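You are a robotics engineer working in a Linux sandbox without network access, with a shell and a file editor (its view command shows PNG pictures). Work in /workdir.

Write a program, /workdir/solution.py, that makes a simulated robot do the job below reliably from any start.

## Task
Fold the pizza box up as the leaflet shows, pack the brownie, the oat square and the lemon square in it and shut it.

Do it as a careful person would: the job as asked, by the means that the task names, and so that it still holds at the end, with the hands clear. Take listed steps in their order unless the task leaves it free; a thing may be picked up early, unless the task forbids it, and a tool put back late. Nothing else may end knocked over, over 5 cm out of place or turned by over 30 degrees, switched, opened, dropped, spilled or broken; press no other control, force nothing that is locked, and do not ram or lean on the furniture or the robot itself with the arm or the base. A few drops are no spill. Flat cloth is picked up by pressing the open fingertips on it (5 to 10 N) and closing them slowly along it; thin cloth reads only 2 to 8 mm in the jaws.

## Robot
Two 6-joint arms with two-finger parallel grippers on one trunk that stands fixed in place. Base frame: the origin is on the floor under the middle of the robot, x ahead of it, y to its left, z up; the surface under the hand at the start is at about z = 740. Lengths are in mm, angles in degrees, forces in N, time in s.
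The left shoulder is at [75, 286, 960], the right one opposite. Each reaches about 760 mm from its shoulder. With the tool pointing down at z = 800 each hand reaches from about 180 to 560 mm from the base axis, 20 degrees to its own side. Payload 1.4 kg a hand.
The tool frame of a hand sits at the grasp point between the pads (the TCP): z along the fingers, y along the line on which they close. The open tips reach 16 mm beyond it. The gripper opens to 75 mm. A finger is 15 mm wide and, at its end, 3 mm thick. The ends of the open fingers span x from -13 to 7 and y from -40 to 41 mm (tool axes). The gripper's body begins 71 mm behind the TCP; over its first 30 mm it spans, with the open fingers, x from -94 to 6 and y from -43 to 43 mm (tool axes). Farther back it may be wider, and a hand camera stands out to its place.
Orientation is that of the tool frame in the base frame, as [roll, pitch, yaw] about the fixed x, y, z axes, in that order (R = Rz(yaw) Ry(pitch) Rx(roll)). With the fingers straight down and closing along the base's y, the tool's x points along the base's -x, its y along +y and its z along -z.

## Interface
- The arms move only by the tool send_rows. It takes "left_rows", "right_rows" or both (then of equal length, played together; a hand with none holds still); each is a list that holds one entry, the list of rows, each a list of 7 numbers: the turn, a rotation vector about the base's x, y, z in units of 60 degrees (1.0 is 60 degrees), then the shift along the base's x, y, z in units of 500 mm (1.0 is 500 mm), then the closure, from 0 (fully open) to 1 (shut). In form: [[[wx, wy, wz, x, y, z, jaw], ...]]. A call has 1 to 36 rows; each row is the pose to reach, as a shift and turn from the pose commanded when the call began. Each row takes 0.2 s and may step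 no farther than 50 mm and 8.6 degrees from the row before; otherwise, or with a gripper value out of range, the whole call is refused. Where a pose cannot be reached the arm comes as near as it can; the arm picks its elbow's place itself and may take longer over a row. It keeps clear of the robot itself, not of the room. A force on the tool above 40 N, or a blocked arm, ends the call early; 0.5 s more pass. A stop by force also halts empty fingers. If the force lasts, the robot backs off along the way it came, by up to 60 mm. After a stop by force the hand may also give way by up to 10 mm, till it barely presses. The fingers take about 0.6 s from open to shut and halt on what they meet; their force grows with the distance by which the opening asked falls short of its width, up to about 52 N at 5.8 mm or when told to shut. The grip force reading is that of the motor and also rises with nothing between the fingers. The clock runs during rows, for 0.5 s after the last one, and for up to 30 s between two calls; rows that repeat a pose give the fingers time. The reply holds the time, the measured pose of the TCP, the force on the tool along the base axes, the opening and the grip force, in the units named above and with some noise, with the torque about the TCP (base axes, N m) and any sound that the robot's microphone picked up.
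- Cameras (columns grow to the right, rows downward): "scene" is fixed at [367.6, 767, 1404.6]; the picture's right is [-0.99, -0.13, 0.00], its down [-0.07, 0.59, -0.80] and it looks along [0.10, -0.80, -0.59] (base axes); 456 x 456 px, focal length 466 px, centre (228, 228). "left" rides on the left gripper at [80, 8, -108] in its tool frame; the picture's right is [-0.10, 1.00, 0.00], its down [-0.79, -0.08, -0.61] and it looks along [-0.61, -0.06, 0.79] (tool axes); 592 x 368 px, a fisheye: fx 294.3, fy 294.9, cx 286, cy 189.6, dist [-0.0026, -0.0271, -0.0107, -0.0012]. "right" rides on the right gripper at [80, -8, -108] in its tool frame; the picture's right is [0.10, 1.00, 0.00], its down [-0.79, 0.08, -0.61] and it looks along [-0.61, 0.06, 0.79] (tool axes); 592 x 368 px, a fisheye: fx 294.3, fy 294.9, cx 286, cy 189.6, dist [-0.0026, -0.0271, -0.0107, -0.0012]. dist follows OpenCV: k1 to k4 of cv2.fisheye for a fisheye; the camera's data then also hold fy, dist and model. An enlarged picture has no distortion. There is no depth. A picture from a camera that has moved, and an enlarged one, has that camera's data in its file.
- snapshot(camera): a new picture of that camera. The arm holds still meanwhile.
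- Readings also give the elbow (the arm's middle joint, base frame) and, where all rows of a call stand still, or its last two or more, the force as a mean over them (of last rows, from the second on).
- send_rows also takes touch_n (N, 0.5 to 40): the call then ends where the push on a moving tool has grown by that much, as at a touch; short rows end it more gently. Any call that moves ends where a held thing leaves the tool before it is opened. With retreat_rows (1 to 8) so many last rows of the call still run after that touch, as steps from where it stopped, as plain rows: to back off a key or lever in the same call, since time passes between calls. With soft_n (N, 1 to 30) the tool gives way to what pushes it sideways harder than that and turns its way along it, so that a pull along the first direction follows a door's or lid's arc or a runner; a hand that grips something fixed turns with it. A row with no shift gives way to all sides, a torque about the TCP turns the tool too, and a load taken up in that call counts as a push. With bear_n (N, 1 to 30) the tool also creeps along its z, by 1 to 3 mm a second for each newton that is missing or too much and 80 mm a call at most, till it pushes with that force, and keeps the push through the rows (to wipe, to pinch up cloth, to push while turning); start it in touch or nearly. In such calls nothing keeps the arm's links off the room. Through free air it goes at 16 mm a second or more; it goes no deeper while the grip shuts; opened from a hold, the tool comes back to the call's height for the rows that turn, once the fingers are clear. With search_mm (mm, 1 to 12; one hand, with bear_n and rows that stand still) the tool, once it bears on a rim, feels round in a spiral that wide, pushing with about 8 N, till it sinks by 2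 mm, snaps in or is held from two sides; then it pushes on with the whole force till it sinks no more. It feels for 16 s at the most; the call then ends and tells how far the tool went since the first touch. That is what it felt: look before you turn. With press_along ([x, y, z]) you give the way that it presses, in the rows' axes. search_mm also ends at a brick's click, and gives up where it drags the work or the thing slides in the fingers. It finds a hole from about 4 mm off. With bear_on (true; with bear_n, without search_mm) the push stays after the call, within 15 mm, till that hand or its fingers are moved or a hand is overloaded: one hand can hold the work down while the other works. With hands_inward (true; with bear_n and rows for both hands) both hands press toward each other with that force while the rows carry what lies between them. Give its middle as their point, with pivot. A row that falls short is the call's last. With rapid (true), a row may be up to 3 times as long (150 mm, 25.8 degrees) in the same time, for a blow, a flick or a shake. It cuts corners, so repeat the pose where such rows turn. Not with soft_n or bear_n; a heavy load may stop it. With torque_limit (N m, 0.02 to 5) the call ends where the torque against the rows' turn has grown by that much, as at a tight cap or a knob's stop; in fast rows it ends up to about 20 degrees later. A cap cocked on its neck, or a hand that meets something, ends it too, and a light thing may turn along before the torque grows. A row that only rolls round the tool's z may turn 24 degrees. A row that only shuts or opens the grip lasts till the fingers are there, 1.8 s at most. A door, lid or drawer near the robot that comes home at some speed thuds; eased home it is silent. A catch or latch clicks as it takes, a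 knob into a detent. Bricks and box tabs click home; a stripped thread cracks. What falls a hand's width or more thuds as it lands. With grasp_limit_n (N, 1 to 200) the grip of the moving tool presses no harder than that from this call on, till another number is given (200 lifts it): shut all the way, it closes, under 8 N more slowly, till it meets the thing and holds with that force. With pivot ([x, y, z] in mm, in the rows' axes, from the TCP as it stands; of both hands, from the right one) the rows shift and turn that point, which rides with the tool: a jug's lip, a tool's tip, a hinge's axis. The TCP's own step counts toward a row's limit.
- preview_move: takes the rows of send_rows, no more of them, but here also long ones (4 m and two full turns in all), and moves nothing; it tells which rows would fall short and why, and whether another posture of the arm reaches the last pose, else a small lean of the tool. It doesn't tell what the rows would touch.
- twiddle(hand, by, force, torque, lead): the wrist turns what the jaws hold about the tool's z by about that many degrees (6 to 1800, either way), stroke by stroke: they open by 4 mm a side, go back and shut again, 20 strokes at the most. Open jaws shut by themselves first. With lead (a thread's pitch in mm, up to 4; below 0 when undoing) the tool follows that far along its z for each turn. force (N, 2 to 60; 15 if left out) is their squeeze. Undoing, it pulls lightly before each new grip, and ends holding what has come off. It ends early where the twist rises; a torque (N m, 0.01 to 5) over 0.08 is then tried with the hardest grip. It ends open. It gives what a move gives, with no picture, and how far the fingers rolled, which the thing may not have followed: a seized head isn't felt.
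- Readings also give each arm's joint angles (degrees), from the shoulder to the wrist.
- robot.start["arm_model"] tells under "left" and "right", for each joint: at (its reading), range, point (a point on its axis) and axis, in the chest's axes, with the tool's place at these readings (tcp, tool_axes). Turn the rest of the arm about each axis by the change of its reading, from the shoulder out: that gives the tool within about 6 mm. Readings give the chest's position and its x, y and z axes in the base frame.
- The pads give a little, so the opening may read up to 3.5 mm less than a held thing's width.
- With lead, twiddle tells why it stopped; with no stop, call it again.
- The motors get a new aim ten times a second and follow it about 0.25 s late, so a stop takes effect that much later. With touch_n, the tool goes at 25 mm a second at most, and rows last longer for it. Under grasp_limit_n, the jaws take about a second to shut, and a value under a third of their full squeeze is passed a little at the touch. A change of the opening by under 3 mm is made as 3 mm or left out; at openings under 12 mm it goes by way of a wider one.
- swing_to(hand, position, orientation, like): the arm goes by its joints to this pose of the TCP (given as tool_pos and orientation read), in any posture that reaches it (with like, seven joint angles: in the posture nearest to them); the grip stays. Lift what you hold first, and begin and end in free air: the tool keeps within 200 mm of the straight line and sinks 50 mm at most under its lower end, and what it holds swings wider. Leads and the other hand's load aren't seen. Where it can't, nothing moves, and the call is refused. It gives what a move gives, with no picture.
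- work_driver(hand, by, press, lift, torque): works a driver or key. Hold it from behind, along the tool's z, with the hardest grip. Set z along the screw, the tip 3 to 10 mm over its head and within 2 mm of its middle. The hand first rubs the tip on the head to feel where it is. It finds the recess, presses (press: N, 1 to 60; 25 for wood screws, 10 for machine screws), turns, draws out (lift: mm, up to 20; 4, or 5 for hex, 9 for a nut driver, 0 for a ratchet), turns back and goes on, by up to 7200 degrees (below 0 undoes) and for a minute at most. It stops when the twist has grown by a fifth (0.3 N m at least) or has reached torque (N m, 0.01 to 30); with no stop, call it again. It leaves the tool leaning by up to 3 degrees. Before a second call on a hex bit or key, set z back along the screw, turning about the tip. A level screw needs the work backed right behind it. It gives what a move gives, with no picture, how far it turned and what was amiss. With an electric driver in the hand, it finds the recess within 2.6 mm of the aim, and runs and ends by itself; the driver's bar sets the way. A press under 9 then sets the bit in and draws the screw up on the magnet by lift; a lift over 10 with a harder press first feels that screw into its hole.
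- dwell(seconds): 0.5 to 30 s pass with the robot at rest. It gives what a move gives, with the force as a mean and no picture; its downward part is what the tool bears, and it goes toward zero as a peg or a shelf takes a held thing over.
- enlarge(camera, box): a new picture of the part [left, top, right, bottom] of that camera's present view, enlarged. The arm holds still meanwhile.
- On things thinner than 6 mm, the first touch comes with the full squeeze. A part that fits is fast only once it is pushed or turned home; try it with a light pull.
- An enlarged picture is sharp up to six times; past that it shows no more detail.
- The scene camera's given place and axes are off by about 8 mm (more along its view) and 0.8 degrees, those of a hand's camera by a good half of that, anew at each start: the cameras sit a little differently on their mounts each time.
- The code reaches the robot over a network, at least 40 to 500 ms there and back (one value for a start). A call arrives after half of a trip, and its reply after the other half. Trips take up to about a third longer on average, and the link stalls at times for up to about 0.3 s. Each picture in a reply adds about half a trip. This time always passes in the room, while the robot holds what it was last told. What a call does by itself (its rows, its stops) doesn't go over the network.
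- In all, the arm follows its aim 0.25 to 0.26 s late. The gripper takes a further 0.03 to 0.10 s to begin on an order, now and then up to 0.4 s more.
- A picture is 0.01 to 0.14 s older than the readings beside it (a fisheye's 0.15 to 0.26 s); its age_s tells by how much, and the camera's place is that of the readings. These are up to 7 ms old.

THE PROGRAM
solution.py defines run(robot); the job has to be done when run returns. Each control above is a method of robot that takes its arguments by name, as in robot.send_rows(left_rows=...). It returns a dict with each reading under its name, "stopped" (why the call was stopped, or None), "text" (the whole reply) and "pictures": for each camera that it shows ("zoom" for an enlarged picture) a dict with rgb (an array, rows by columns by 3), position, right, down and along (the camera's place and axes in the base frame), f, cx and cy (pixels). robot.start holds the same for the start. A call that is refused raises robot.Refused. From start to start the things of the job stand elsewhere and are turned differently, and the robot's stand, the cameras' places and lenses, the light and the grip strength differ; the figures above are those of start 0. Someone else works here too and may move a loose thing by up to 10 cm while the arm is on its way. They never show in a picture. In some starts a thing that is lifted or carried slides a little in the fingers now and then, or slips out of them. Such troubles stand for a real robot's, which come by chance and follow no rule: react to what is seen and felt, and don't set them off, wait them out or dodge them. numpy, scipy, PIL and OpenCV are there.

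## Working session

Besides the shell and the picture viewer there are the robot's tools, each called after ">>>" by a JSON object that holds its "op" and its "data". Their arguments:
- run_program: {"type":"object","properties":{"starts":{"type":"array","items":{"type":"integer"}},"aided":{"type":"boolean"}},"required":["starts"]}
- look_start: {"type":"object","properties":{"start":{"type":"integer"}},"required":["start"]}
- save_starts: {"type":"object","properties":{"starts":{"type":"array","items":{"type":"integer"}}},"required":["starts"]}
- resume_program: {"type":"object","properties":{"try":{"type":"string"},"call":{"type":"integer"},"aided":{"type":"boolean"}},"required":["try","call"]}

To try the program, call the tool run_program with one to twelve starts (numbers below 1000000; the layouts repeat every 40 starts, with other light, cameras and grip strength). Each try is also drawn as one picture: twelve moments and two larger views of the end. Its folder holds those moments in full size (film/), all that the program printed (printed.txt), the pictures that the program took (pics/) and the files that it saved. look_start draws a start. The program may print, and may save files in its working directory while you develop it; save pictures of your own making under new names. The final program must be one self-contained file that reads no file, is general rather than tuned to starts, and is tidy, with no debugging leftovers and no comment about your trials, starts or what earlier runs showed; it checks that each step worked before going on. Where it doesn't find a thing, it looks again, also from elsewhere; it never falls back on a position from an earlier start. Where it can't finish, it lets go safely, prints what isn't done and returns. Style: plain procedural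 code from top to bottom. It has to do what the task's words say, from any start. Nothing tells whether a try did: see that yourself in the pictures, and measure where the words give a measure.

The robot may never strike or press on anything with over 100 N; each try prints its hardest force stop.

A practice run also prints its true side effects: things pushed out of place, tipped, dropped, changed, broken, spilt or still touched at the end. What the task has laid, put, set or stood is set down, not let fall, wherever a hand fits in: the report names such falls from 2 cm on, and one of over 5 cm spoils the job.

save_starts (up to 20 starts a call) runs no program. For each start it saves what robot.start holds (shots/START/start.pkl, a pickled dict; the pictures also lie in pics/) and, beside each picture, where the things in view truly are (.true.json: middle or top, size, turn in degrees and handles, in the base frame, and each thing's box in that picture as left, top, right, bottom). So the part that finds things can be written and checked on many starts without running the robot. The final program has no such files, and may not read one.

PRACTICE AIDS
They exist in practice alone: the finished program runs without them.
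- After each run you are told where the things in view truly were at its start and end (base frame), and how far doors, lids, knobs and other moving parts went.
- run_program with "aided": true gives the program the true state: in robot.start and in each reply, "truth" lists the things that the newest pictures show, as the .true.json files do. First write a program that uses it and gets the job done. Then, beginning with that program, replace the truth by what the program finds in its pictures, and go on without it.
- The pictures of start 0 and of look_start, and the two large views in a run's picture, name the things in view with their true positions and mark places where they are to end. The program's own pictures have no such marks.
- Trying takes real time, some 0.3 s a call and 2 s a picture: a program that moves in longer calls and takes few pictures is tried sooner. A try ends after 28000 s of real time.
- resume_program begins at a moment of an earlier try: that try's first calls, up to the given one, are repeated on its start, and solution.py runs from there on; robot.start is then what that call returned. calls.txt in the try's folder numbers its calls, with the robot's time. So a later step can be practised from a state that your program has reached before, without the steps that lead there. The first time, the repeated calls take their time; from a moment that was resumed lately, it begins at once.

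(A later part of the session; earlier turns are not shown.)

```bash
cd /workdir && cat src/c_see.py src/d_look.py
```

```text
# ---------------------------------------------------------------- seeing the box

def borders(outline):
    """Outward normals and offsets of the sides of a convex outline."""
    P = np.array(outline, float)
    sides = np.roll(P, -1, 0) - P
    normals = sides[:, ::-1] * [1, -1] / norm(sides)[:, None]
    normals *= np.sign(((P - P.mean(0)) * normals).sum(1))[:, None]
    return normals, (normals * P).sum(1)


BORDERS = {name: borders(panel[3]) for name, panel in PANELS.items()}


def outside(name, P):
    return (P[..., :2] @ BORDERS[name][0].T - BORDERS[name][1]).max(-1)


def rim(name):
    """Points round a panel: x, y, the way out and the kind of edge (0 crease, 1 cut, 2 slot)."""
    P, rows = np.array(PANELS[name][3], float), []
    for a, b, out in zip(P, np.roll(P, -1, 0), BORDERS[name][0]):
        for p in np.linspace(a, b, int(norm(b - a) / 5) + 2)[1:-1]:
            if not (p[1] < -178 and 21 < abs(p[0]) < 62):
                rows.append([*p, *out, min(outside(other, p + out) for other in PANELS) > 0])
    if name == 'floor':
        rows += [[s * x, y, 0, out, 2] for s in SIDE for x in range(27, 57, 5) for y, out in ((-72.1, -1), (-76.6, 1))]
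    return np.array(rows, float)


RIMS = {name: rim(name) for name in PANELS}


def descendants(names):
    found = list(names)
    for name, panel in PANELS.items():
        if panel[0] in found and name not in found:
            found.append(name)
    return found


def view_of(hand, picture):
    """A hand camera's picture, balanced on the green of the table, with the state of the arms."""
    rgb = cv2.GaussianBlur(picture['rgb'].astype('f4'), (0, 0), 0.8) + 6
    L = np.log(cv2.GaussianBlur(rgb, (0, 0), 0.9))
    red, blue = L[..., 0] - L[..., 1], L[..., 2] - L[..., 1]
    green = (red + blue < -0.2) & (abs(red - blue + 0.05) < 0.55) & (L[..., 1] > 3.4)
    balance = np.median([red[green], blue[green], L[..., 1][green]], 1) if green.sum() > 3000 else [-0.15, -0.1, 4.66]
    red, blue, q = red - balance[0], blue - balance[1], read_joints(hand)
    p, R = forward(hand, q)
    U, _, V = np.linalg.svd(np.array([picture['right'], picture['down'], picture['along']]).T)
    return dict(hand=hand, lens={k: picture[k] for k in ('f', 'fy', 'cx', 'cy', 'dist')},
                mount=((picture['position'] - p) @ R, R.T @ U @ V), q=q, lag=S[hand]['sent'] - q,
                arms=np.array([balls(h, true_joints(h), opening(h)) for h in (hand, OTHER[hand])]),
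                warmth=(rgb[..., 0] * np.exp(-balance[0]) - 0.85 * rgb[..., 1]) * np.exp(-balance[2]),
                shade=np.log(rgb[..., 0]), tint=np.stack([red, blue, L[..., 1] - balance[2]], -1),
                table=((red + blue < 0.09) & (abs(red - blue) < 0.4) & (red < 0.17) & (L[..., 1] > 3.2)).astype('f4'),
                card=((red > 0.22) & (blue < -0.04)).astype('f4'))


def camera(view, errors=None):
    """Where the camera truly was, and its axes."""
    hand, (c, C) = view['hand'], view['mount']
    errors = S['errors'][hand] if errors is None else errors
    p, R = forward(hand, view['q'] + misreading(hand, view['q'], view['lag'], errors))
    return p + R @ (c + errors[3, :3]), R @ rot(np.radians(errors[3, 3:])) @ C


def project(lens, eye, P):
    d = (P - eye[0]) @ eye[1]
    r = np.hypot(d[..., 0], d[..., 1]) + 1e-9
    t = np.minimum(np.arctan2(r, d[..., 2]), 1.3)
    scale = t * np.polyval([*lens['dist'][::-1], 1], t * t) / r
    return d[..., :2] * scale[..., None] * [lens['f'], lens['fy']] + [lens['cx'] - 0.5, lens['cy'] - 0.5]


def sample(image, U):
    return map_coordinates(image, [U[..., 1], U[..., 0]], order=1, mode='nearest')


def in_picture(U):
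    return (abs(U[..., 1] - 184) < 179) & (np.hypot(U[..., 0] - 286, U[..., 1] - 190) < 280)


def behind_chest(eye, P):
    at = np.clip((857 - P[..., 2]) / np.maximum(eye[..., 2] - P[..., 2], 1), 0, 1)
    return np.minimum(P[..., 0], P[..., 0] + at * (eye[..., 0] - P[..., 0])) < 163


def behind_arms(arms, eye, P):
    """Which points the robot hides from the eye."""
    C, radii = arms.reshape(-1, 3) - eye, np.tile(RADII, len(arms)) + 4
    C, radii = C[norm(C) > 62], radii[norm(C) > 62]
    far = norm(P - eye)[:, None]
    along = (P - eye) / far @ C.T
    hit = ((C * C).sum(1) - along ** 2 < radii ** 2) & (along > 0) & (along < far + radii)
    return hit.any(1) | behind_chest(eye, P)


def card_ahead(frames, eye, P, margin):
    """How far before each point its line of sight first meets a panel (very negative: it meets none)."""
    first = np.full(len(P), -1e4)
    for name, (R, t) in frames.items():
        a, d = (eye - t) @ R, (P - eye) @ R
        s = (1.5 - a[2]) / (d[:, 2] + 1e-9)
        hit = (s > 0) & (outside(name, a + s[:, None] * d) < margin)
        first = np.where(hit, np.maximum(first, (1 - s) * norm(d)), first)
    return first


def edges(view, eye, place, angles, names):
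    """The edges of some panels that the camera can see, and where they should be in its picture."""
    frames, spot, parts = panel_frames(angles), (eye[0] - place[0]) @ place[1], []
    for name in names:
        (R, t), E = frames[name], RIMS[name]
        local = (spot - t) @ R
        face, out = np.sign(local[2] - 1.5), np.c_[E[:, 2:4], np.zeros(len(E))]
        blunt = (E[:, 4] == 1) & (((local[:2] - E[:, :2]) * E[:, 2:4]).sum(1) > 0) & (R[2, 2] < 0.8)
        flat = np.c_[E[:, :2], np.where(blunt, 1.5, 1.5 + 1.5 * face)]
        across = np.cross(np.cross(UP, out), flat - local)
        across *= (np.sign((across * (out - 0.15 * face * UP)).sum(1)) / (norm(across) + 1e-9))[:, None]
        parts.append((np.full(len(E), list(PANELS).index(name)), flat, E[:, 4], flat @ R.T + t, across @ R.T))
    panel, flat, kind, P, across = (np.concatenate(column) for column in zip(*parts))
    world = P @ place[1].T + place[0]
    U = project(view['lens'], eye, world)
    normal = project(view['lens'], eye, world + across @ place[1].T) - U
    skyline = (card_ahead(frames, spot, P + 5 * across, 0) < -9e3) | (kind == 2)
    seen = (in_picture(U) & ~behind_arms(view['arms'], eye[0], world) & (skyline | (kind > 0))
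            & (card_ahead(frames, spot, P - 0.5 * across, 2) < np.where(kind == 2, 5, 16)))
    found = dict(panel=panel, flat=flat, kind=kind, U=U, normal=normal / (norm(normal)[:, None] + 1e-9), skyline=skyline)
    return {key: value[seen] for key, value in found.items()}


def profiles(image, E, steps):
    return sample(image, E['U'][:, None] + E['normal'][:, None] * steps[:, None])


def snap(view, E, reach):
    """Keep the edge points where the card ends within so many pixels, and move them there."""
    steps = np.arange(-reach - 1.25, reach + 1.3, 0.25)
    v = profiles(view['warmth'], E, steps)
    drop = (v[:, :-10] - v[:, 10:]) / (v[:, :-10] + v[:, 10:] + 0.5)
    k = ((v[:, :-10] - v[:, 10:]) * (drop > 0.06) * (1 - 0.3 * abs(steps[5:-5]) / reach)).argmax(1)
    good = E['skyline'] & (k > 0) & (k < drop.shape[1] - 1)
    moved = dict(E, U=E['U'] + E['normal'] * steps[5:-5][k][:, None])
    return {key: value[good] for key, value in moved.items()}


def misfit(view, eye, place, frames, E):
    R, t = (np.array(column)[E['panel']] for column in zip(*frames.values()))
    U = project(view['lens'], eye, (times(R, E['flat']) + t) @ place[1].T + place[0])
    return ((U - E['U']) * E['normal']).sum(1)


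def fit(view, place, angles, names, hinges=(), slack=1, reaches=(14, 7, 4, 2.5, 2.5), shift=30):
    """Bring the box, and some of its hinges, onto its skyline in a picture. Also gives the edge points that agree."""
    eye, x = camera(view), np.zeros(6 + len(hinges))
    spread = np.r_[shift, shift, slack, 0.15 * slack, 0.15 * slack, shift / 4, [5] * len(hinges)]

    def state(x):
        return ((place[0] + x[:3], rot(np.radians(x[3:6])) @ place[1]),
                dict(angles, **{name: angles[name] + change for name, change in zip(hinges, x[6:])}))

    def residuals(x):
        moved, bent = state(x)
        d = misfit(view, eye, moved, panel_frames(bent), E) / scale
        return np.r_[d / np.sqrt(1 + d * d / 2) * np.where(E['kind'] > 0, 0.5, 0.25), x / spread]

    for reach in reaches:
        expected = edges(view, eye, *state(x), names)
        E, scale = snap(view, expected, reach), reach / 3.5
        x = least_squares(residuals, x, x_scale=spread, max_nfev=8).x
    place, angles = state(x)
    close = abs(misfit(view, eye, place, panel_frames(angles), E)) < 1.3
    return place, angles, {key: value[close] for key, value in E.items()}, close.sum() / (expected['skyline'].sum() + 20)


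def search(views, place, angles, names, far, turned):
    """The pose near `place` at which the box best covers the card in the pictures and leaves the table free."""
    frames = panel_frames(angles)
    inner = card_points(angles, [name for name in PANELS if name not in names])[::11]
    ring = np.mgrid[-170:171:16, -230:370:16, 0:1].reshape(3, -1).T.astype(float)
    gap = cKDTree(card_points(angles)[:, :2]).query(ring[:, :2])[0]
    ring, parts = ring[(gap > 8) & (gap < 40)], []
    for view in views:
        eye = camera(view)
        free = ring[card_ahead(frames, (eye[0] - place[0]) @ place[1], ring, 5) < -9e3]
        vote = view['card'] - view['table']
        parts += [(view['lens'], eye, inner, vote), (view['lens'], eye, free, -vote)]
    best = np.array([*place[0][:2], yaw_of(place[1])])
    for step, spin, steps, spins in ((18, 6, int(far / 18), int(turned / 6)), (6, 2, 2, 2)):
        tries = best + np.mgrid[-steps:steps + 1, -steps:steps + 1, -spins:spins + 1].reshape(3, -1).T * [step, step, spin]
        R, score = inverse(turn(UP, tries[:, 2])), 0
        for lens, eye, P, vote in parts:
            U = project(lens, eye, P @ R + np.c_[tries[:, :2], np.full(len(tries), TABLE)][:, None])
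            column, row = np.clip(U[..., 0], 0, 591).astype(int), np.clip(U[..., 1], 0, 367).astype(int)
            score = score + (vote[row, column] * in_picture(U)).sum(1)
        best = tries[score.argmax()]
    return placed(*best)


def evidence(view, angles, names):
    """How well the picture bears out some panels at these angles."""
    eye, steps = camera(view), np.arange(-3, 3.1, 1)
    E = edges(view, eye, S['place'], angles, names)
    warmth, shade = profiles(view['warmth'], E, steps), profiles(view['shade'], E, steps)
    inner, outer = warmth[:, :2].mean(1), warmth[:, -2:].mean(1)
    ends = np.clip((inner - outer) / (inner + 0.1) / 0.45, 0, 1)
    line = np.clip(np.maximum(shade[:, 0], shade[:, -1]) - shade[:, 2:5].mean(1), 0, 0.3) / 0.3
    P = from_box(card_points(angles, [name for name in PANELS if name not in names])[::3])
    U = project(view['lens'], eye, P)
    return (np.where(E['skyline'], ends, line) - 0.4).sum() - 0.5 * sample(view['table'], U[in_picture(U)]).sum()


def locate(view, choices=()):
    """Find the box in a picture. Each choice is a list of ways in which some hinges may now stand."""
    doubtful = descendants([name for options in choices for name in options[0]])
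    known = [name for name in PANELS if name not in doubtful]
    place, _, _, quality = fit(view, S['place'], S['angles'], known)
    if quality < 0.7:
        again = fit(view, search([view], S['place'], S['angles'], known, 130, 36), S['angles'], known)
        place = again[0] if again[3] > quality else place
    before, angles, S['place'] = S['place'], dict(S['angles']), place
    for options in choices:
        names = descendants(options[0])
        angles.update(max(options, key=lambda option: evidence(view, dict(angles, **option), names)))
    if angles['inner wall'] == LATCHED['inner wall']:
        angles.update(LATCHED)
    hinges = [name for name in PANELS if angles[name] > 5 and angles[name] != LATCHED.get(name)]
    place, angles, _, quality = fit(view, place, angles, PANELS, hinges, 1, (4, 2.5, 2.5))
    S['place'] = before
    return placed(*place[0][:2], yaw_of(place[1])), angles, quality


def calibrate(views):
    """Fit the arms' errors and the blank's pose to the edge points found in pictures of the flat blank."""
    frames, start = panel_frames({}), np.array([*S['place'][0][:2], yaw_of(S['place'][1])])
    free = ERROR_SPREAD > 0

    def state(x):
        errors = {hand: ERRORS.copy() for hand in HANDS}
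        for hand, part in zip(HANDS, np.split(x[3:], 2)):
            errors[hand][free] += part * ERROR_SPREAD[free]
        return placed(*(start + 20 * x[:3])), errors

    def residuals(x):
        place, errors = state(x)
        d = [misfit(view, camera(view, errors[view['hand']]), place, frames, view['edges']) for view in views]
        return np.concatenate([x] + [v * np.sqrt(16 / len(v) / (1 + np.mean(v * v) / 9) ** 0.5) for v in d])

    return state(least_squares(residuals, np.zeros(3 + 2 * free.sum()), max_nfev=12).x)


# ---------------------------------------------------------------- looking round

LEANS = np.array([turn(UP, a) @ turn(Y_AXIS, lean) @ turn(UP, spin - a) @ DOWN for lean in (0, 15, 28, 40, 50)
                  for a in (range(0, 360, 30) if lean else [0]) for spin in range(0, 360, 30)])
GAZE = np.array([-0.37, 0, 0.929])  # in the tool frame: the middle of what the camera sees past the fingers
GRID = np.dstack([*(np.mgrid[:MAP_SHAPE[0], :MAP_SHAPE[1]] * CELL + MAP_CORNER[:, None, None]), np.full(MAP_SHAPE, TABLE)])


def snapshot(hand):
    return view_of(hand, S['robot'].snapshot(camera=hand)['pictures'][hand])


def viewpoints(hand, target, distance, points):
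    """Safe poses that aim the camera at a target: joint angles, slant of the gaze and which points it sees."""
    lens, (c, C) = S['cameras'][hand]
    eye = target - distance * LEANS @ GAZE
    Q, margin = backward(hand, eye - LEANS @ c, LEANS)
    R, eye, Q = LEANS[margin > 5], eye[margin > 5], Q[margin > 5]
    B = balls(hand, Q, 75)
    safe = (np.minimum(room(hand, B), off_card(B)) > 18) & (apart(B, arm_now(OTHER[hand])) > 30)
    R, eye, Q = R[safe], eye[safe, None], Q[safe]
    U = project(lens, (eye, R @ C), points)
    across, row = abs(U[..., 0] - 286), U[..., 1]
    free = (row < 145) | ((across < 55) & (row < 265)) | (across > row - 60)
    return Q, np.degrees(np.arccos(-(R @ GAZE)[:, 2])), in_picture(U) & free & ~behind_chest(eye, points)


def go_and_see(hand, q):
    p, R = forward(hand, q)
    travel(hand, pose(p + R @ TIP, R, 75), wait=2)
    return snapshot(hand)


def rim_points(names):
    frames = panel_frames(S['angles'])
    return from_box(np.vstack([np.c_[RIMS[name][::2, :2], 0 * RIMS[name][::2, 0]] @ frames[name][0].T + frames[name][1]
                               for name in names]))


def look(hand, choices=(), names=('floor',), slant=0):
    """Find the box anew, with these panels in view; from other places too, if the first picture is not clear."""
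    wanted, tried = rim_points(descendants([name for options in choices for name in options[0]]) or names), []
    points, target = np.vstack([wanted, rim_points(PANELS)]), (wanted.min(0) + wanted.max(0)) / 2
    for n in range(6):
        hand = OTHER[hand] if n in (2, 4) else hand
        attempt(park, OTHER[hand])
        Q, slants, seen = (np.concatenate(part) for part in zip(
            *[viewpoints(hand, target, distance + 25 * n, points) for distance in (250, 310)]))
        if not len(Q):
            continue
        score = (seen[:, :len(wanted)].mean(1) + 0.6 * seen[:, len(wanted):].mean(1) - 0.008 * abs(slants - slant)
                 - 0.12 * abs(Q - S[hand]['aim']).max(1) - sum(norm(Q - q) < 0.6 for q in tried))
        tried.append(Q[score.argmax()])
        try:
            place, angles, quality = locate(go_and_see(hand, tried[-1]), choices)
        except Setback:
            recover()
            continue
        moved = norm(place[0] - S['place'][0]) > 45
        if quality > 0.5:
            S['place'], S['angles'] = place, angles
            if not moved:
                return
            points, target = np.vstack([wanted, rim_points(PANELS)]), rim_points(names).mean(0)
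    raise Unfinished('the box cannot be seen')


def approach(hand, waypoint):
    """Go to a waypoint over the box, and check from there that the box still lies where it did."""
    travel(hand, on_box([waypoint])[0], wait=1)
    view = snapshot(hand)
    place, _, agreeing, quality = fit(view, S['place'], S['angles'], PANELS, reaches=(6, 3, 2.5), shift=2)
    if quality < 0.25 and len(agreeing['U']) / max(quality, 1e-3) > 70:
        raise Setback('the box has moved')
    if quality > 0.5:
        S['place'] = placed(*place[0][:2], yaw_of(place[1]))


def distances(taken):
    return cv2.distanceTransform((~taken).astype('u1'), cv2.DIST_L2, 5) * CELL


def under_box(margin):
    return cKDTree(from_box(card_points(S['angles']))[:, :2]).query(
        GRID[..., :2], distance_upper_bound=margin)[0] < margin


def map_table(views):
    """Map the table's front edge and what stands on it: low to the right of the box, higher to the left and behind."""
    seen, green, P = np.zeros(MAP_SHAPE), np.zeros(MAP_SHAPE), GRID.reshape(-1, 3)
    for view in views:
        eye = camera(view)
        U = project(view['lens'], eye, P)
        visible = in_picture(U) & (norm(P - eye[0]) < 750)
        visible[visible] = ~behind_arms(view['arms'], eye[0], P[visible])
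        seen += visible.reshape(MAP_SHAPE)
        green += (visible & (sample(view['table'], U) > 0.7)).reshape(MAP_SHAPE)
    green = cv2.morphologyEx((green > 0.3 * seen).astype('u1'), cv2.MORPH_OPEN, np.ones((4, 4))) > 0
    x, y = GRID[..., 0], GRID[..., 1] - S['place'][0][1]
    columns = green.any(0) & (abs(y[0]) < 420)
    S['edge'] = np.percentile(x[green.argmax(0), 0][columns], 30) - CELL / 2
    taken = ~green & ~under_box(11) & (x > S['edge'] + 25)
    taken = cv2.morphologyEx(taken.astype('u1'), cv2.MORPH_OPEN, np.ones((4, 4))) > 0
    tall = x > S['edge'] + np.where(y > 60, 400, 520)
    S['things'] = [(distances(taken), 772), (distances(taken & (y > 0)), 845), (distances(taken & tall), 1000)]


def survey_poses(hand, dice):
    """Poses, as unlike each other as can be, from which the camera sees much of the flat blank."""
    points, options = rim_points(PANELS), []
    for _ in range(8):
        target = from_box([dice.uniform(-60, 60) - 25 * SIGN[hand], dice.uniform(-70, 230), 0])
        Q, slants, seen = viewpoints(hand, target, dice.uniform(230, 330), points)
        options.append(Q[(seen.mean(1) > 0.5) & (slants < 48)])
    options, chosen, route = np.vstack(options), [S[hand]['aim']], [S[hand]['aim']]
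    for _ in range(10):
        chosen.append(options[norm((options[:, None] - chosen) * [2, 2, 2, 1, 1.3, 0.8]).min(1).argmax()])
    chosen = chosen[1:]
    while chosen:
        route.append(chosen.pop(int(abs(np.array(chosen) - route[-1]).max(1).argmin())))
    return route[1:]


def match_blank(view, far, slack):
    place = search([view], S['place'], S['angles'], PANELS, far, 0.4 * far) if far else S['place']
    place, _, view['edges'], view['quality'] = fit(view, place, S['angles'], PANELS, slack=slack, reaches=(20, 12, 7, 4, 2.5))
    return placed(*(place[0] + place[1] @ [0, 60, 0])[:2], 0)[0] - from_box([0, 60, 0])


def survey():
    """Find the flat blank, calibrate both arms on pictures of it and map the table."""
    views = [view_of(hand, S['robot'].start['pictures'][hand]) for hand in HANDS]
    S['cameras'] = {view['hand']: (view['lens'], view['mount']) for view in views}
    S['place'], dice = placed(360, 130, -90), np.random.default_rng(0)
    for _ in range(3):
        S['place'] = search(views[-2:] if len(views) == 2 else views[-4:], S['place'], S['angles'], PANELS, 200, 60)
        unknown = ~under_box(45)
        S['things'] = [(distances(unknown & (GRID[..., 1] < S['place'][0][1])), 790), (distances(unknown), 0),
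                       (distances(unknown & (GRID[..., 1] > S['place'][0][1])), 850),
                       (distances(unknown & (GRID[..., 0] > np.where(GRID[..., 1] > S['place'][0][1], 520, 660))), 1000)]
        views = []
        for hand in HANDS:
            attempt(park, OTHER[hand])
            for q in survey_poses(hand, dice):
                attempt(lambda: views.append(go_and_see(hand, q)))
        attempt(lambda: views.append(go_and_see('right', backward('right', np.array([370, -200, 985]), DOWN)[0])))
        for far, slack in ((54, 20), (0, 5)):
            for view in views:
                match_blank(view, far, slack)
            good = [view for view in views if view['quality'] > 0.55]
            S['place'], S['errors'] = calibrate(good)
        sound = [view['hand'] for view in good if np.std(misfit(
            view, camera(view), S['place'], panel_frames({}), view['edges'])) < 2.5]
        if min(sound.count(hand) for hand in HANDS) >= 8:
            for hand in HANDS:
                S[hand]['aim'] = true_joints(hand)
            map_table(views)
            return
        S['errors'] = {hand: ERRORS for hand in HANDS}
    raise Unfinished('the flat box cannot be found')
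```

```bash
cd /workdir && cat src/e_fold.py; echo -------; cat src/z_dev.py; echo ------; cat tmp/main.py; cat dev/mk.sh
```

```text
# ---------------------------------------------------------------- folding

LEANS = np.array([turn(UP, a) @ turn(Y_AXIS, lean) @ turn(UP, spin - a) @ DOWN for lean in (0, 15, 28, 40, 50)
                  for a in (range(0, 360, 30) if lean else [0]) for spin in range(0, 360, 30)])


def flap_grip(crease, inward, length, side, pitch=0):
    """How a hand stands astride a flap: `side` tells which finger is the inner one."""
    inward = np.array([*inward, 0.0])
    R = np.array([np.cross(inward * side, -UP), inward * side, -UP]).T @ turn(Y_AXIS, pitch)
    return dict(crease=np.array([*crease, 1.5]), inward=inward, length=length, side=side, R=R, heel=-4 * np.sign(pitch))


def astride(g, a, z, tilt, span, w, press=0, along=0, finger=1, n=0):
    """The inner fingertip (finger -1: the outer) a inside the crease and z over it; a tilt lifts the outer one."""
    return pose(g['crease'] + a * g['inward'] + z * UP, turn(np.cross(UP, g['inward']), tilt) @ g['R'], w,
                (g['heel'], finger * g['side'] * (span / 2 + 1), 14), along * g['inward'] - press * UP, n)


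def ratchet(hand, g, tilts=(30, 45, 48), goal=26):
    L, a, level = g['length'], 13, -4.5
    wide = L + 16
    travel(hand, on_box([astride(g, a, 60, level, wide, wide)])[0])
    work(hand, [astride(g, a, 12, level, wide, wide), astride(g, a, 1.5, level, wide, wide, n=2),
                astride(g, a, 1.5, level, wide, wide, 17, 2)])
    rep('press', hand)
    done, span = 0, L
    for attempt in range(7):
        work(hand, [astride(g, a, 1.5, level, span + a - 3, 0, 17, 2)], wait=6, grasp_limit_n=9)
        rep('squeeze', hand)
        span, a, tilt = opening(hand), 4, tilts[done]
        work(hand, [astride(g, a, 1.5, tilt, span, 0, 17)], swing=5)
        rep('tilt', hand)
        done += sum(true_angles()[n] for n in g['names']) > tilt - 8
        if done == len(tilts):
            break
        work(hand, [astride(g, a, 1.5, tilt, wide - 4, wide - 4, 17, n=2), astride(g, a, 1.5, level, wide - 4, None, 17)])
        span = min(span, L)
    work(hand, [astride(g, a, 1.5, tilt, wide, wide, 17, n=3), astride(g, a, 1.5, tilt - 10, wide, None, 5),
                astride(g, 15, 10, 10, wide, None), astride(g, 25, 20, 2, 75, 75, n=3)])
    rep('back', hand)


def stroke_way(g, start, end, top=42, press=17):
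    L = g['length']
    a = min(68 - L * cosd(start), L + 11)

    def point(angle, r):
        return np.array([-r * cosd(angle) - 1.5 * sind(angle), r * sind(angle) - 1.5 * cosd(angle)])

    def polar(v):
        return norm(v), np.degrees(np.arctan2(v[1], -v[0]))

    last = min(end, 90 + top)
    (d0, e0), (d1, e1) = polar(point(start, L) - [a, 1.5]), polar(point(last, L) - [a, 1.5])
    first_depth, last_depth = d0 * sind(e0 - 2), max(8, d1 * sind(e1 - top))
    way = [astride(g, a, 55, 2, 75, 75), astride(g, a, 10, 2, 75, 75), astride(g, a, 1.5, 2, 75, 75, n=2),
           astride(g, a, 1.5, 2, 75, 75, press)]
    for t in np.linspace(0, 1, int((last - start) / 6) + 1):
        d, e = polar(point(start + t * (last - start), L) - [a, 1.5])
        depth = first_depth + t * (last_depth - first_depth)
        w, tilt = np.sqrt(d * d - depth * depth) - 1, min(top, e - np.degrees(np.arcsin(depth / d)))
        way.append(astride(g, a, 1.5, tilt, w, w, press, 3))
    for i, angle in enumerate(np.linspace(last, end, int((end - last) / 4) + 1)[1:]):
        tip = point(angle, L - last_depth)
        d, e = polar(tip - [a, 3])
        w, tilt = d - 2, min(top, e)
        way.append(astride(g, *tip, tilt, w, w, min(24, press + (angle - last) / 1.5), 7 * (180 - angle) / 45, -1, 1 if i else 3))
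    back = [astride(g, a, 1.5, tilt, w, w, 12), astride(g, a, 1.5, 12, 70, 70, 12, n=7), astride(g, a, 1.5, 12, 70, 70),
            astride(g, a, 55, 5, 70, 70)]
    return way, back


def stroke(hand, g, start, end):
    way, back = stroke_way(g, start, end)
    work(hand, way, wait=1, grasp_limit_n=40)
    rep(f'fold {end}', hand)
    work(hand, back)
    rep('off', hand)


def drag(hand, at, to, yaw, R, press=11):
    start, c = on_box([pose([*at, 3], R, 60)])[0], np.array([*to, TABLE])
    end = pose(c + turn(UP, yaw) @ [*at, 3], turn(UP, yaw) @ R, 60)
    way = end['p'] - start['p']
    down, pull = -press * UP, 0.45 * press * way / max(norm(way), 8)
    travel(hand, dict(start, p=start['p'] + 70 * UP))
    move(hand, [dict(start, p=start['p'] + 10 * UP), start, dict(start, F=down)])
    move(hand, [dict(start, F=down + pull), dict(end, F=down + pull)], step=10, swing=2)
    move(hand, [dict(end, F=down, n=2), end, dict(end, p=end['p'] + 60 * UP)])
    setbox();rep('drag', hand)


def holds(hand, spots, angles, press):
    """Ways to press the blank down with shut fingers at one of the spots: score, point, turn and balls."""
    R, c = np.tile(LEANS, (len(spots), 1, 1)), np.repeat(from_box([(*s, 3) for s in spots]), len(LEANS), 0)
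    Q, margin = backward(hand, c - R @ TIP, R)
    R, c, Q, margin = (v[margin > 6] for v in (R, c, Q, margin))
    B, aimed = balls(hand, Q, 0), balls(hand, Q + overshoot(hand, Q, c, -press * UP), 0)
    score = np.min([(margin - 3) * 3, room(hand, B) * 2, off_body(hand, aimed) * 2], 0)
    for lift in (0, 25, 50):
        score[score > 10] = np.minimum(score[score > 10], 3 * off_card(B[score > 10] + lift * UP, angles))
    return [v[score > 10] for v in (score, c, R, B, aimed)]


def best_hold(options, other):
    score, c, R, B, aimed = options
    if not len(score):
        return -99, None, None
    gap = np.minimum(apart(B, other), apart(aimed, other)) - 15
    total = np.minimum(np.minimum(score, gap), 36) + 0.02 * (np.minimum(score, 60) + np.minimum(gap, 60))
    return total.max(), c[total.argmax()], R[total.argmax()]


def hold_down(hand, c, R, press):
    travel(hand, pose(c + 70 * UP, R, 0))
    move(hand, [pose(c + 10 * UP, R), pose(c, R), pose(c, R, F=-press * UP)], grasp_limit_n=20)


def lift_off(hand, height=80):
    p, R = forward(hand, S[hand]['aim'])
    move(hand, [pose(p + R @ TIP, R), pose(p + R @ TIP + height * UP, R)])


def ear_name(sx, sy):
    return SIDE[sx] + (' front ear' if sy < 0 else ' back ear')


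def ear_way(sx, sy, pitch, start, end=166, r=43, z=22):
    """Sweep an ear round with the inner finger and pinch it against its side wall; and the way back."""
    R, depth = turn(X_AXIS, pitch) @ turn(UP, 90) @ DOWN, 43 - z
    edge = 7 + depth * np.tan(np.radians(max(pitch, 0))) if sy > 0 else 6 + (depth - 2) * np.tan(np.radians(41 - pitch))
    wall = 76.5 + 30 * cosd(S['angles'][SIDE[sx] + ' side'])

    def at(e, up=0, n=0):
        inner = wall - r * sind(e) + 1.5 * cosd(e) + 5 * np.clip(3 * cosd(e), 0, 1)
        w = max(wall + 1.5 + np.interp(e, [125, 150], [7, 0]) - inner, 13)
        push = np.interp(e, [start, start + 20, 125, 150], [0, 2, 3, 0]) * np.array([-sx * cosd(e), -sy * sind(e), 0])
        return pose([sx * (inner + w / 2), sy * (78.25 + r * cosd(e) + 1.5 * sind(e) + edge), z + up], R, w, F=push, n=n)

    sweep = [at(start - 14, 45), at(start - 14)] + [at(e) for e in np.arange(end, start - 14, -8)[::-1]]
    return sweep, [dict(k, F=np.zeros(3)) for k in [at(e) for e in (150, 135, 120, 105, 90, 72)] + [at(72, 45)]]


def fold_ear(sx, sy):
    best, spots = (-np.inf,), [(x, y) for x in (-45, 0, 45) for y in (-112, -45, 0, 45, 112)]
    spots = [s for s in spots if np.hypot(s[0] - 60 * sx, s[1] - 78 * sy) > 90 and (s[1] > -100 or S['angles']['front wall'] < 5)]
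    for hand in HANDS:
        options = holds(OTHER[hand], spots, S['angles'], 15)
        for pitch in (0, 12, 24):
            ways = ear_way(sx, sy, pitch, S['angles'][ear_name(sx, sy)])
            Q, margin, B, _ = reach(hand, on_box(ways[0]))
            own = min(margin.min() * 4, room(hand, B).min() * 2, 36) - pitch / 10
            if own > max(best[0], 0):
                score, c, R = best_hold(options, B[::2])
                if min(score, own) > best[0]:
                    best = (min(score, own), hand, ways, c, R, pitch)
    total, hand, ways, c, R, kind = best
    say('ear',sx,sy,hand,round(total),kind,'hold',to_box(c),R[:,2])
    hold_down(OTHER[hand], c, R, 15)
    travel(hand, on_box(ways[0])[0])
    work(hand, ways[0][1:-5], grasp_limit_n=200)
    rep('swept', hand)
    work(hand, ways[0][-5:], wait=1)
    rep('pinched', hand)
    work(hand, ways[1])
    rep('off', hand)
    park(hand)
    lift_off(OTHER[hand])
    park(OTHER[hand])


def tip_way(sx, lean, cam, angle):
    """Clamp a side wall, tip the tray onto its front strip, so that the table bends that, and set it down."""
    R = turn(X_AXIS, -lean) @ turn(UP, 90 * cam) @ DOWN
    grip, hinge = np.array([79.5 * sx, -15, 14]), np.array([0, -81.6, 0])

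    def at(a, press):
        return pose(hinge + turn(X_AXIS, a) @ (grip - hinge), turn(X_AXIS, a) @ R, 0, F=-press * UP)

    up = [at(a, 4) for a in np.linspace(0, angle, 7)[1:]]
    return ([pose(grip + 65 * UP, R, 45), pose(grip, R, 45), pose(grip, R, 0, n=5)] + up,
            up[-2::-1] + [at(0, 0), pose(grip, R, 35, n=3), pose(grip + 65 * UP, R, 35)])


def strip_point(front, top, r):
    """(y, z) on the outer face of the inner wall, r from its crease, with the front wall and the top folded so far."""
    def along(a):
        return np.array([-cosd(a), sind(a)])

    return [-81.6, 1.5] + 47 * along(front) + 6.7 * along(front + top / 2) + r * along(front + top) + 1.5 * along(front + top - 90)


def roll_way(cam, pitch, x, front, top):
    """Lift the front strip by its edge, push it up and over the ears, and pinch the double wall."""
    R = turn(Y_AXIS, pitch) @ turn(UP, 90 - 90 * cam) @ DOWN

    def at(y, z, w, finger, F=(0, 0), n=0):
        return pose([x, y, z], R, w, (-4 * np.sign(pitch) * cam, finger * cam * w / 2, 14), (0, *F), n)

    def against(a, b):
        return strip_point(a, b, 46) - [0, 14] if a + b < 90 else strip_point(a, b, 32)

    y, z = against(front, top)
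    rise = [at(y - 12, z + 55, 70, -1), at(y - 12, max(z, 4), 70, -1), at(y, max(z, 4), 70, -1, (2.5, 0))]
    for a in np.linspace(front, 86, 9)[1:]:
        rise.append(at(*against(a, top + 0.35 * (a - front)), np.interp(a, [25, 60], [70, 45]), -1,
                       (np.interp(a, [20, 90], [3, 3.5]), np.interp(a, [20, 70], [1.5, 0]))))
    rise += [at(*against(65, 18), 45, -1), at(*against(42, 6), 45, -1), at(*against(42, 6) + [0, 55], 45, -1)]
    over = [at(*against(42, 6) + [-14, 55], 4, 1, n=4), at(*against(42, 6) + [-14, 0], 4, 1)]
    over += [at(*against(a, b) - [5, 0], w, 1, (f, 0)) for a, b, w, f in ((55, 15, 8, 1), (68, 20, 24, 2), (80, 26, 40, 3), (90, 34, 56, 4))]
    over += [at(*strip_point(90, b, 32) - [4 * cosd(b), 0], 62, 1, np.array([cosd(b) + 0.1, -sind(b)]) * (2.5 + b / 18))
             for b in (48, 60, 72, 84, 96)]
    down = [at(*strip_point(90, b, 32), w, 1, (-g, -f), 2) for b, w, g, f in
            ((110, 62, 2, 8), (124, 56, 3, 8), (136, 42, 2, 8), (148, 30, 0, 7), (160, 21, 0, 5), (172, 14, 0, 4), (180, 8, 0, 3))]
    return rise, over, down


-------
# ---- dev only
import pickle,time
np.set_printoptions(precision=1,suppress=True,linewidth=170)
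LOG=[];OUT=[];TRUTH={};RESUME=None
def say(*a): OUT.append(' '.join(str(x) for x in a))
def note(r):
    TRUTH.update({t['name'].replace('pizza box ',''):t for t in r.get('truth',[])})
class Spy:
    def __init__(s,r): s.r=r;s.start=r.start;s.Refused=r.Refused
    def __getattr__(s,n):
        def f(**k):
            if LOG: LOG[-1][2]=state()
            r=getattr(s.r,n)(**k);LOG.append([n,r,None]);note(r)
            lines=[l for l in r['text'].split('\n') if l and not l.startswith(('left_','right_','chest','time','left joints','right joints','stops so'))]
            if n=='send_rows' and lines: say('!!',len(LOG),' '.join(lines)[:170])
            return r
        return f
def state(): return {k:(dict(v) if isinstance(v,dict) and k!='reply' else v) for k,v in S.items() if k not in('robot','things','reply','views','free')}
def true_angles(): return {n:t['now'] for n,t in TRUTH.items() if 'now' in t}
def tr():
    b=TRUTH.get('pizza box')
    if not b: return ''
    return f"{b['centre'][0]:.0f},{b['centre'][1]:.0f},{b['yaw']:.0f}"+(f" t{b['tilt']:.0f} " if b.get('tilt') else ' ')+' '.join(''.join(w[0] for w in n.split())+f"{a:.0f}" for n,a in sorted(true_angles().items()) if abs(a)>.5 and (abs(a-SEEN.get(n,0))>1.5) and not SEEN.update({n:a}))
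SEEN={}
def rep(tag,*hs):
    t=''
    for h in hs:
        p,R=true_pose(h);g,GR=forward(h,S[h]['aim']);off=S[h]['off'];BR=S['place'][1]
        f=lambda v:','.join(f'{x:.0f}' for x in v)
        t+=f" {h[0]} {f(to_box(g+GR@off))} e{f((p+R@off-g-GR@off)@BR)} F{f(pushing(h)@BR)} w{opening(h):.1f}"
    say(len(LOG),str(tag)+t,'|',tr())
def setbox():
    b=TRUTH['pizza box'];S['place']=(np.array([*b['centre'][:2],740.]),turn(UP,b['yaw']));S['angles']=true_angles()
def zoom_at(P,mm):
    cam=S['scene'];d=from_box(P)-cam['position'];z=d@cam['along']
    u=np.array([cam['cx']+cam['f']*(d@cam['right'])/z,cam['cy']+cam['f']*(d@cam['down'])/z]);r=cam['f']*mm/2/z
    u=np.clip(u,r,456-r)
    return S['robot'].enlarge(camera='scene',box=[int(b) for b in(u[0]-r,u[1]-r,u[0]+r,u[1]+r)])
CAL34={'left':np.array([[-0.03,0.05,-0.2,-0.85,0.97,-0.78],[0,-0.02,0.24,-0.05,-0.45,0],[0,0.01,-0.02,0.13,0.03,0.06]]),
 'right':np.array([[-0.91,0.57,-0.25,-0.35,-0.75,-1.6],[0,0.01,0.19,-0.15,-0.11,0.03],[0,0.06,-0.03,0.54,0.04,0.83]])}
def things34():
    S['things']=[]
    for a,b,r,top in(((389,345),(700,345),19,840),((446,-125),(407,-301),55,771)):
        m=np.ones(MAP_SHAPE,'u1');f=lambda p:tuple(int(v) for v in((np.array(p)-MAP_CORNER)/CELL)[::-1])
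        cv2.line(m,f(a),f(b),0,int(r/2));S['things'].append((cv2.distanceTransform(m,cv2.DIST_L2,5)*CELL,top))
def run(robot):
    S['robot']=Spy(robot);S['reply']=robot.start
    if RESUME:
        d=f'/workdir/runs/{RESUME[0]}/';L=pickle.load(open(d+'log.pkl','rb'))[:RESUME[1]];S.update(pickle.load(open(d+'state.pkl','rb')))
        for t,r,st in L:
            LOG.append([t,{k:v for k,v in r.items() if k!='pictures'},st]);note(r)
            if 'left_tool_pos' in r: S['reply']=r
        if 'qg' in st['left']:
            S['errors']=CAL34
            for h in HANDS: o=st[h];S[h]=dict(sent=o['q'],aim=backward(h,*o['goal'])[0],lead=o['ff'],w=75*(1-o['j']),F=o.get('F',np.zeros(3)),off=o.get('off',np.zeros(3)))
            for k in [k for k in S if k in('T','last','cal','Bp','BR','held')]: del S[k]
        else:
            S.update(st)
            if RESUME[0]<'039':
                for h in HANDS: S[h].update({k:L[-2][2][h][k] for k in('aim','F','off')})
    else:
        note(robot.start);S['scene']=robot.start['pictures']['scene']
    try: main()
    except Exception as e:
        import traceback;say(traceback.format_exc()[-330:])
    finally:
        if LOG: LOG[-1][2]=state()
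        pickle.dump(LOG,open('log.pkl','wb'));open('out.txt','w').write('\n'.join(OUT)+'\n')
        pickle.dump({k:v for k,v in S.items() if k!='robot'},open('state.pkl','wb'))
------
RESUME=('056_start34',315)
def along(a): return np.array([0,cosd(a),sind(a)])
def peg(bw,lid,r=112,F=0,gap=0,x=25):
    T=bw+lid;n=along(T+90);slope=np.clip((T-80)*.6,0,50);yaw=np.interp(T,[50,95],[15,0])
    R=turn(UP,-yaw)@turn(Y_AXIS,90-slope)@turn(UP,90)@DOWN
    edge=(72-x)*R[:,2]@n/R[0,2]+7*abs(R[:,0]@n)+(72-x)*.3*abs(R[:,1]@n)
    p=np.array([x,81.6,1.5])+47.3*along(bw)+r*along(T)-(max(4,edge)+1.5+gap)*n
    return pose(p,R,0,F=F*n)
def at_T(T,**k): return peg(min(.8*T,90),T-min(.8*T,90),**k)
def front_clamp(tip,pitch=27,w=0,up=0,press=0,n=0,back=0):
    R=turn(X_AXIS,tip)@turn(Y_AXIS,-pitch)@turn(UP,180)@DOWN
    hinge=np.array([0,-83,0])
    return pose(hinge+turn(X_AXIS,tip)@([-14,-78.2-back,32]-hinge)+up*UP,R,w,F=-press*UP,n=n)
def pack(name,spot):
    t=TRUTH[name];c=np.array([*t['centre'][:2],755.5]);best=(-99,)
    for pitch in(15,25,35):
        put=on_box([pose([*spot,z],turn(Y_AXIS,pitch)@turn(UP,180)@DOWN,w,n=n) for z,w,n in((62,0,0),(14,0,0),(5.5,0,2),(5.5,55,3),(70,55,0))])
        for yaw in t['yaw']+np.arange(4)*90:
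            R=turn(UP,yaw)@turn(Y_AXIS,-pitch)@DOWN
            get=[pose(c+z*UP,R,w) for z,w in((50,75),(8,75),(0,75))]
            Q,m,B,_=reach('right',get+put);B[:3,:10,2]+=30
            sc=min(m.min()*3,room('right',B).min()*2,40)-abs(pitch-22)/5-np.degrees(abs(Q[0,5]-Q[3,5]))/30
            if sc>best[0]: best=(sc,get,put,pitch,yaw,m)
    sc,get,put,pitch,yaw,m=best;say(name,sc,pitch,yaw,m)
    travel('right',get[0]);move('right',get[1:]);move('right',[dict(get[2],w=0,n=2)],grasp_limit_n=4,wait=3);rep('grip','right')
    say('force',S['reply']['right_gripper_force'])
    move('right',[dict(get[2],w=0,p=c+47*UP),put[0]]);rep('over','right')
    move('right',put[1:3]);rep('down','right');move('right',put[3:]);say(to_box(np.array(TRUTH[name]['centre'])),TRUTH[name]['yaw'])
def stop(up=0,back=0,tilt=18,pitch=24):
    return pose([18,-87-back,20+up],turn(X_AXIS,tilt)@turn(Y_AXIS,-pitch)@turn(UP,180)@DOWN,0)
def main():
    things34();dry=not S['robot'].start;setbox()
    for i in range(5): S['robot'].dwell(seconds=30)
    rep('held','right')
    k=at_T(180);work('right',[k,dict(k,p=k['p']+10*UP)]);rep('up','right')
    for T in (165,150,130,110,90,70):
        work('right',[at_T(T)]);rep(T,'right')
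    k=at_T(70);work('right',[dict(k,p=k['p']+[80,0,0])]);rep('off')
    for i in range(2): S['robot'].dwell(seconds=15);rep('wait')
    S['robot'].snapshot(camera='scene')
#!/bin/bash
cd /workdir; cat src/[a-y]_*.py src/z_dev.py tmp/main.py > solution.py
```

```bash
cd /workdir && cat dev/dry.py dev/env.py dev/show.sh dev/ang.py dev/m.py tmp/lay.py; cat tmp/t_cal.py; ls runs | tail -20; cat tmp/main_054.py
```

```text
#!/usr/bin/env python3
# dry run of solution.py's main with an ideal robot (needs RESUME)
import os,sys,re
src=open('/workdir/solution.py').read();os.chdir('/workdir/tmp');exec(src)
class Rb:
    Refused=Exception;start={};t=0
    def rep(s):
        r=dict(S['reply']);r['stopped']=None;r['text']='';r['truth']=[];r['pictures']={}
        return r
    def send_rows(s,**k):
        for h in HANDS:
            if h+'_rows' not in k: continue
            B=balls(h,S[h]['aim'],S[h]['w']);a=apart(B,arm_now(OTHER[h]));r=room(h,B);m=backward(h,*forward(h,S[h]['aim']))[1]
            if a<28 or r<5 or m<2: say('   ?',len(LOG)+1,h,'margin',round(float(m)),'room',round(float(r)),'apart',round(float(a)))
            s.t+=.5+.2*len(k[h+'_rows'][0])
        return s.rep()
    def snapshot(s,**k): return dict(s.rep(),pictures={k["camera"]:S["scene"]})
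    enlarge=snapshot
    def dwell(s,**k): return s.rep()
rep=lambda *a:None
rb=Rb();run(rb);print(open('out.txt').read(),'time',round(rb.t))
import pickle,glob,sys,numpy as np
exec(''.join(open(f).read() for f in sorted(glob.glob('/workdir/src/[a-z]_*.py'))))
def loadrun(n):
    d=sorted(glob.glob('/workdir/runs/%s*'%n))[-1]
    return pickle.load(open(d+'/log.pkl','rb'))
#!/bin/bash
# show.sh cols scale [skip]
cd /workdir; R=$(ls -dt runs/* | head -1); echo $R; cat $R/out.txt; F=$(ls $R/pics/*.png | grep -v /000_ | tail -n +${3:-1}); [ -n "$F" ] && dev/m.py tmp/a.png ${1:-3} ${2:-1} $F
#!/usr/bin/env python3
import pickle,sys,glob,os
d=sorted(glob.glob('/workdir/runs/%s*'%sys.argv[1]))[-1];L=pickle.load(open(d+'/log.pkl','rb'));a,b=int(sys.argv[2]),int(sys.argv[3])
names=sys.argv[4].split(',');T={}
for i,(n,r,st) in enumerate(L):
    for t in r.get('truth',[]):
        if 'now' in t: T[''.join(w[0] for w in t['name'].split()[2:])]=t['now']
        if t['name']=='pizza box': B=t
    if a<=i+1<=b: print(i+1,' '.join(f"{k}{T.get(k)}" for k in names),B['centre'],B['yaw'],B['tilt'],r.get('right_tool_pos'),r.get('right_force'))
#!/usr/bin/env python3
# usage: m.py out cols scale files...
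import sys,numpy as np,os
from PIL import Image, ImageDraw
out,cols,scale=sys.argv[1],int(sys.argv[2]),float(sys.argv[3]); fs=sys.argv[4:]
ims=[Image.open(f).convert('RGB') for f in fs]
ims=[i.resize((int(i.width*scale),int(i.height*scale)),Image.LANCZOS) for i in ims]
w=max(i.width for i in ims);h=max(i.height for i in ims)
M=Image.new('RGB',(w*cols,h*((len(ims)+cols-1)//cols)))
for k,im in enumerate(ims):
    ImageDraw.Draw(im).text((3,3),os.path.basename(fs[k])[:-4],fill=(255,255,0))
    M.paste(im,(w*(k%cols),h*(k//cols)))
M.save(out)
import sys,json,glob; sys.path.insert(0,'/workdir/dev')
from flatfit import *
LAY={}
for s in range(40):
    T={}
    for f in glob.glob(f'/workdir/shots/{s}/pics/*.true.json'):
        d=json.load(open(f))
        for t in (d if isinstance(d,list) else d.get('things',d)): T[t['name']]=t
    LAY[s]=T
pickle.dump(LAY,open('/workdir/tmp/lay.pkl','wb'))
k=.24;Wd,Hd=250,190
M=np.full((Hd*5,Wd*8,3),255,'u1')
for s,T in LAY.items():
    im=np.full((Hd,Wd,3),245,'u1')
    f=lambda p:np.round(np.stack([(500-np.array(p)[...,1])*k,(790-np.array(p)[...,0])*k],-1)).astype('i4')
    b=T['pizza box'];R=rz(b['yaw'])[:2,:2]
    P=np.array(HALF+[(-x,y) for x,y in HALF[::-1]])@R.T+b['centre'][:2]
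    cv2.fillPoly(im,[f(P)],(210,170,110))
    cv2.polylines(im,[f(np.array([(-76,-81),(76,-81),(76,81),(-76,81)])@R.T+b['centre'][:2])],True,(0,0,0))
    for n,t in T.items():
        if n.startswith('pizza') or 'centre' not in t or 'size' not in t: continue
        a,c=t['size'][0]/2,t['size'][1]/2
        cv2.polylines(im,[f(np.array([(-a,-c),(a,-c),(a,c),(-a,c)])@rz(t.get('yaw',0))[:2,:2].T+t['centre'][:2])],True,(200,0,0) if 'cartr' in n else (0,0,200))
    for y in(300,-300): cv2.circle(im,tuple(int(v) for v in f([60,y])),int(490*k),(0,160,0))
    c=[t['centre'][0] for n,t in T.items() if n=='carbon cartridge']
    if c: cv2.line(im,tuple(int(v) for v in f([c[0]-164,600])),tuple(int(v) for v in f([c[0]-164,-600])),(120,120,120))
    cv2.putText(im,str(s),(3,14),0,.5,(0,0,0));cv2.rectangle(im,(0,0),(Wd-1,Hd-1),(0,0,0))
    M[s//8*Hd:s//8*Hd+Hd,s%8*Wd:s%8*Wd+Wd]=im
Image.fromarray(M).save('/workdir/tmp/a.png')
exec(open('/workdir/dev/env.py').read())
from PIL import Image
def draw(view,rgb,place,angles,E=None,names=PANELS):
    im=cv2.resize(rgb,None,fx=2,fy=2);X=edges(view,camera(view),place,angles,names)
    for u,s in zip(X['U'],X['skyline']): cv2.circle(im,(int(u[0]*2+1),int(u[1]*2+1)),1,(255,0,0) if s else (255,255,0),-1)
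    if E:
        for u in E['U']: cv2.circle(im,(int(u[0]*2+1),int(u[1]*2+1)),1,(0,0,255),-1)
    return im
if __name__=='__main__':
  for run in('006_start34','006_start35','006_start13'):
    L=pickle.load(open(f'/workdir/runs/{run}/log.pkl','rb'));S['errors']={h:ERRORS for h in HANDS};V=[];S['angles']={n:0 for n in PANELS};t0=time.time()
    for t,r,st in L:
        if t!='snap': S['reply']=r;continue
        h=list(r['pictures'])[0]
        for k in HANDS: S[k]=dict(sent=backward(k,st[k]['p'],st[k]['R'])[0])
        if opening(h)<70: continue
        b=[t for t in r['truth'] if t['name']=='pizza box'][0];true=placed(*b['centre'][:2],b['yaw'])
        v=view_of(h,r['pictures'][h]);pl=search([v],true,S['angles'],PANELS,40,12);pl,_,v['edges'],v['quality']=fit(v,pl,S['angles'],PANELS,slack=20,reaches=(20,12,7,4,2.5,2.5));V.append(v);v['rgb']=r['pictures'][h]['rgb'];v['pl']=pl
    print(run,len(V),time.time()-t0,[int(v['quality']*100) for v in V],[len(v['edges']['U']) for v in V])
    S['place']=true;t0=time.time();G=[v for v in V if v['quality']>.55]
    pl,S['errors']=calibrate(G);print(time.time()-t0,pl[0]-true[0],yaw_of(pl[1])-b['yaw'])
    np.set_printoptions(precision=2)
    for h in HANDS: print(S['errors'][h][[0,3]].ravel(),S['errors'][h][1:3][ERROR_SPREAD[1:3]>0])
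    print('rms',np.array([np.sqrt(np.mean(misfit(v,camera(v),pl,panel_frames({}),v['edges'])**2)) for v in G]))
    D=np.array([np.r_[p[0][:2]-pl[0][:2],yaw_of(p[1])-yaw_of(pl[1])] for p in[locate(v)[0] for v in G]]);print('locate',D.std(0),abs(D).max(0))
  V.sort(key=lambda v:v['quality']);S['errors']={h:ERRORS for h in HANDS}
  Image.fromarray(np.hstack([draw(v,v['rgb'],v['pl'],S['angles'],v['edges']) for v in(V[0],V[8])])).resize((1800,560)).save('/workdir/tmp/a.png')
038_start34
039_start34
040_start34
041_start34
042_start34
043_start34
044_start34
045_start34
046_start34
047_start34
048_start34
049_start34
050_start34
051_start34
052_start34
053_start34
054_start34
055_start34
056_start34
057_start34
RESUME=('053_start34',299)
def along(a): return np.array([0,cosd(a),sind(a)])
def peg(bw,lid,r=112,F=0,gap=0,x=25):
    T=bw+lid;n=along(T+90);slope=np.clip((T-80)*.6,0,50);yaw=np.interp(T,[50,95],[15,0])
    R=turn(UP,-yaw)@turn(Y_AXIS,90-slope)@turn(UP,90)@DOWN
    edge=(72-x)*R[:,2]@n/R[0,2]+7*abs(R[:,0]@n)+(72-x)*.3*abs(R[:,1]@n)
    p=np.array([x,81.6,1.5])+47.3*along(bw)+r*along(T)-(max(4,edge)+1.5+gap)*n
    return pose(p,R,0,F=F*n)
def at_T(T,**k): return peg(min(.8*T,90),T-min(.8*T,90),**k)
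def front_clamp(tip,pitch=27,w=0,up=0,press=0,n=0,back=0):
    R=turn(X_AXIS,tip)@turn(Y_AXIS,-pitch)@turn(UP,180)@DOWN
    hinge=np.array([0,-83,0])
    return pose(hinge+turn(X_AXIS,tip)@([-14,-78.2-back,32]-hinge)+up*UP,R,w,F=-press*UP,n=n)
def pack(name,spot):
    t=TRUTH[name];c=np.array([*t['centre'][:2],755.5]);best=(-99,)
    for pitch in(15,25,35):
        put=on_box([pose([*spot,z],turn(Y_AXIS,pitch)@turn(UP,180)@DOWN,w,n=n) for z,w,n in((62,0,0),(14,0,0),(5.5,0,2),(5.5,55,3),(70,55,0))])
        for yaw in t['yaw']+np.arange(4)*90:
            R=turn(UP,yaw)@turn(Y_AXIS,-pitch)@DOWN
            get=[pose(c+z*UP,R,w) for z,w in((50,75),(8,75),(0,75))]
            Q,m,B,_=reach('right',get+put);B[:3,:10,2]+=30
            sc=min(m.min()*3,room('right',B).min()*2,40)-abs(pitch-22)/5-np.degrees(abs(Q[0,5]-Q[3,5]))/30
            if sc>best[0]: best=(sc,get,put,pitch,yaw,m)
    sc,get,put,pitch,yaw,m=best;say(name,sc,pitch,yaw,m)
    travel('right',get[0]);move('right',get[1:]);move('right',[dict(get[2],w=0,n=2)],grasp_limit_n=4,wait=3);rep('grip','right')
    say('force',S['reply']['right_gripper_force'])
    move('right',[dict(get[2],w=0,p=c+47*UP),put[0]]);rep('over','right')
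    move('right',put[1:3]);rep('down','right');move('right',put[3:]);say(to_box(np.array(TRUTH[name]['centre'])),TRUTH[name]['yaw'])
def stop(up=0,back=0,tilt=18,pitch=24):
    return pose([18,-87-back,20+up],turn(X_AXIS,tilt)@turn(Y_AXIS,-pitch)@turn(UP,180)@DOWN,0)
def main():
    things34();dry=not S['robot'].start
    work('right',[at_T(T) for T in(85,70,55,42)])
    work('left',[front_clamp(0,w=22,n=3),front_clamp(0,w=22,up=35),stop(50,15),stop(0,15),stop()]);rep('stop','left','right')
    work('right',[at_T(T,F=(T-40)/40) for T in(55,70,85,100)]);rep(100,'left','right')
    for T in(125,145,158,165,172,180):
        work('right',[at_T(t,F=2) for t in(T-4,T)]);rep(T,'left','right')
        if not dry and norm(pushing('right'))>7: S['robot'].snapshot(camera='left');return
    work('right',[at_T(180,F=7)]);rep('press','right')
    S['robot'].snapshot(camera='left')
    k=at_T(180);work('right',[k,dict(k,p=k['p']+15*UP)]);rep('up','right')
    work('right',[dict(k,p=k['p']+[0,0,40])]);rep('off','right')
    S['robot'].dwell(seconds=10);rep('wait');S['robot'].snapshot(camera='scene')
```

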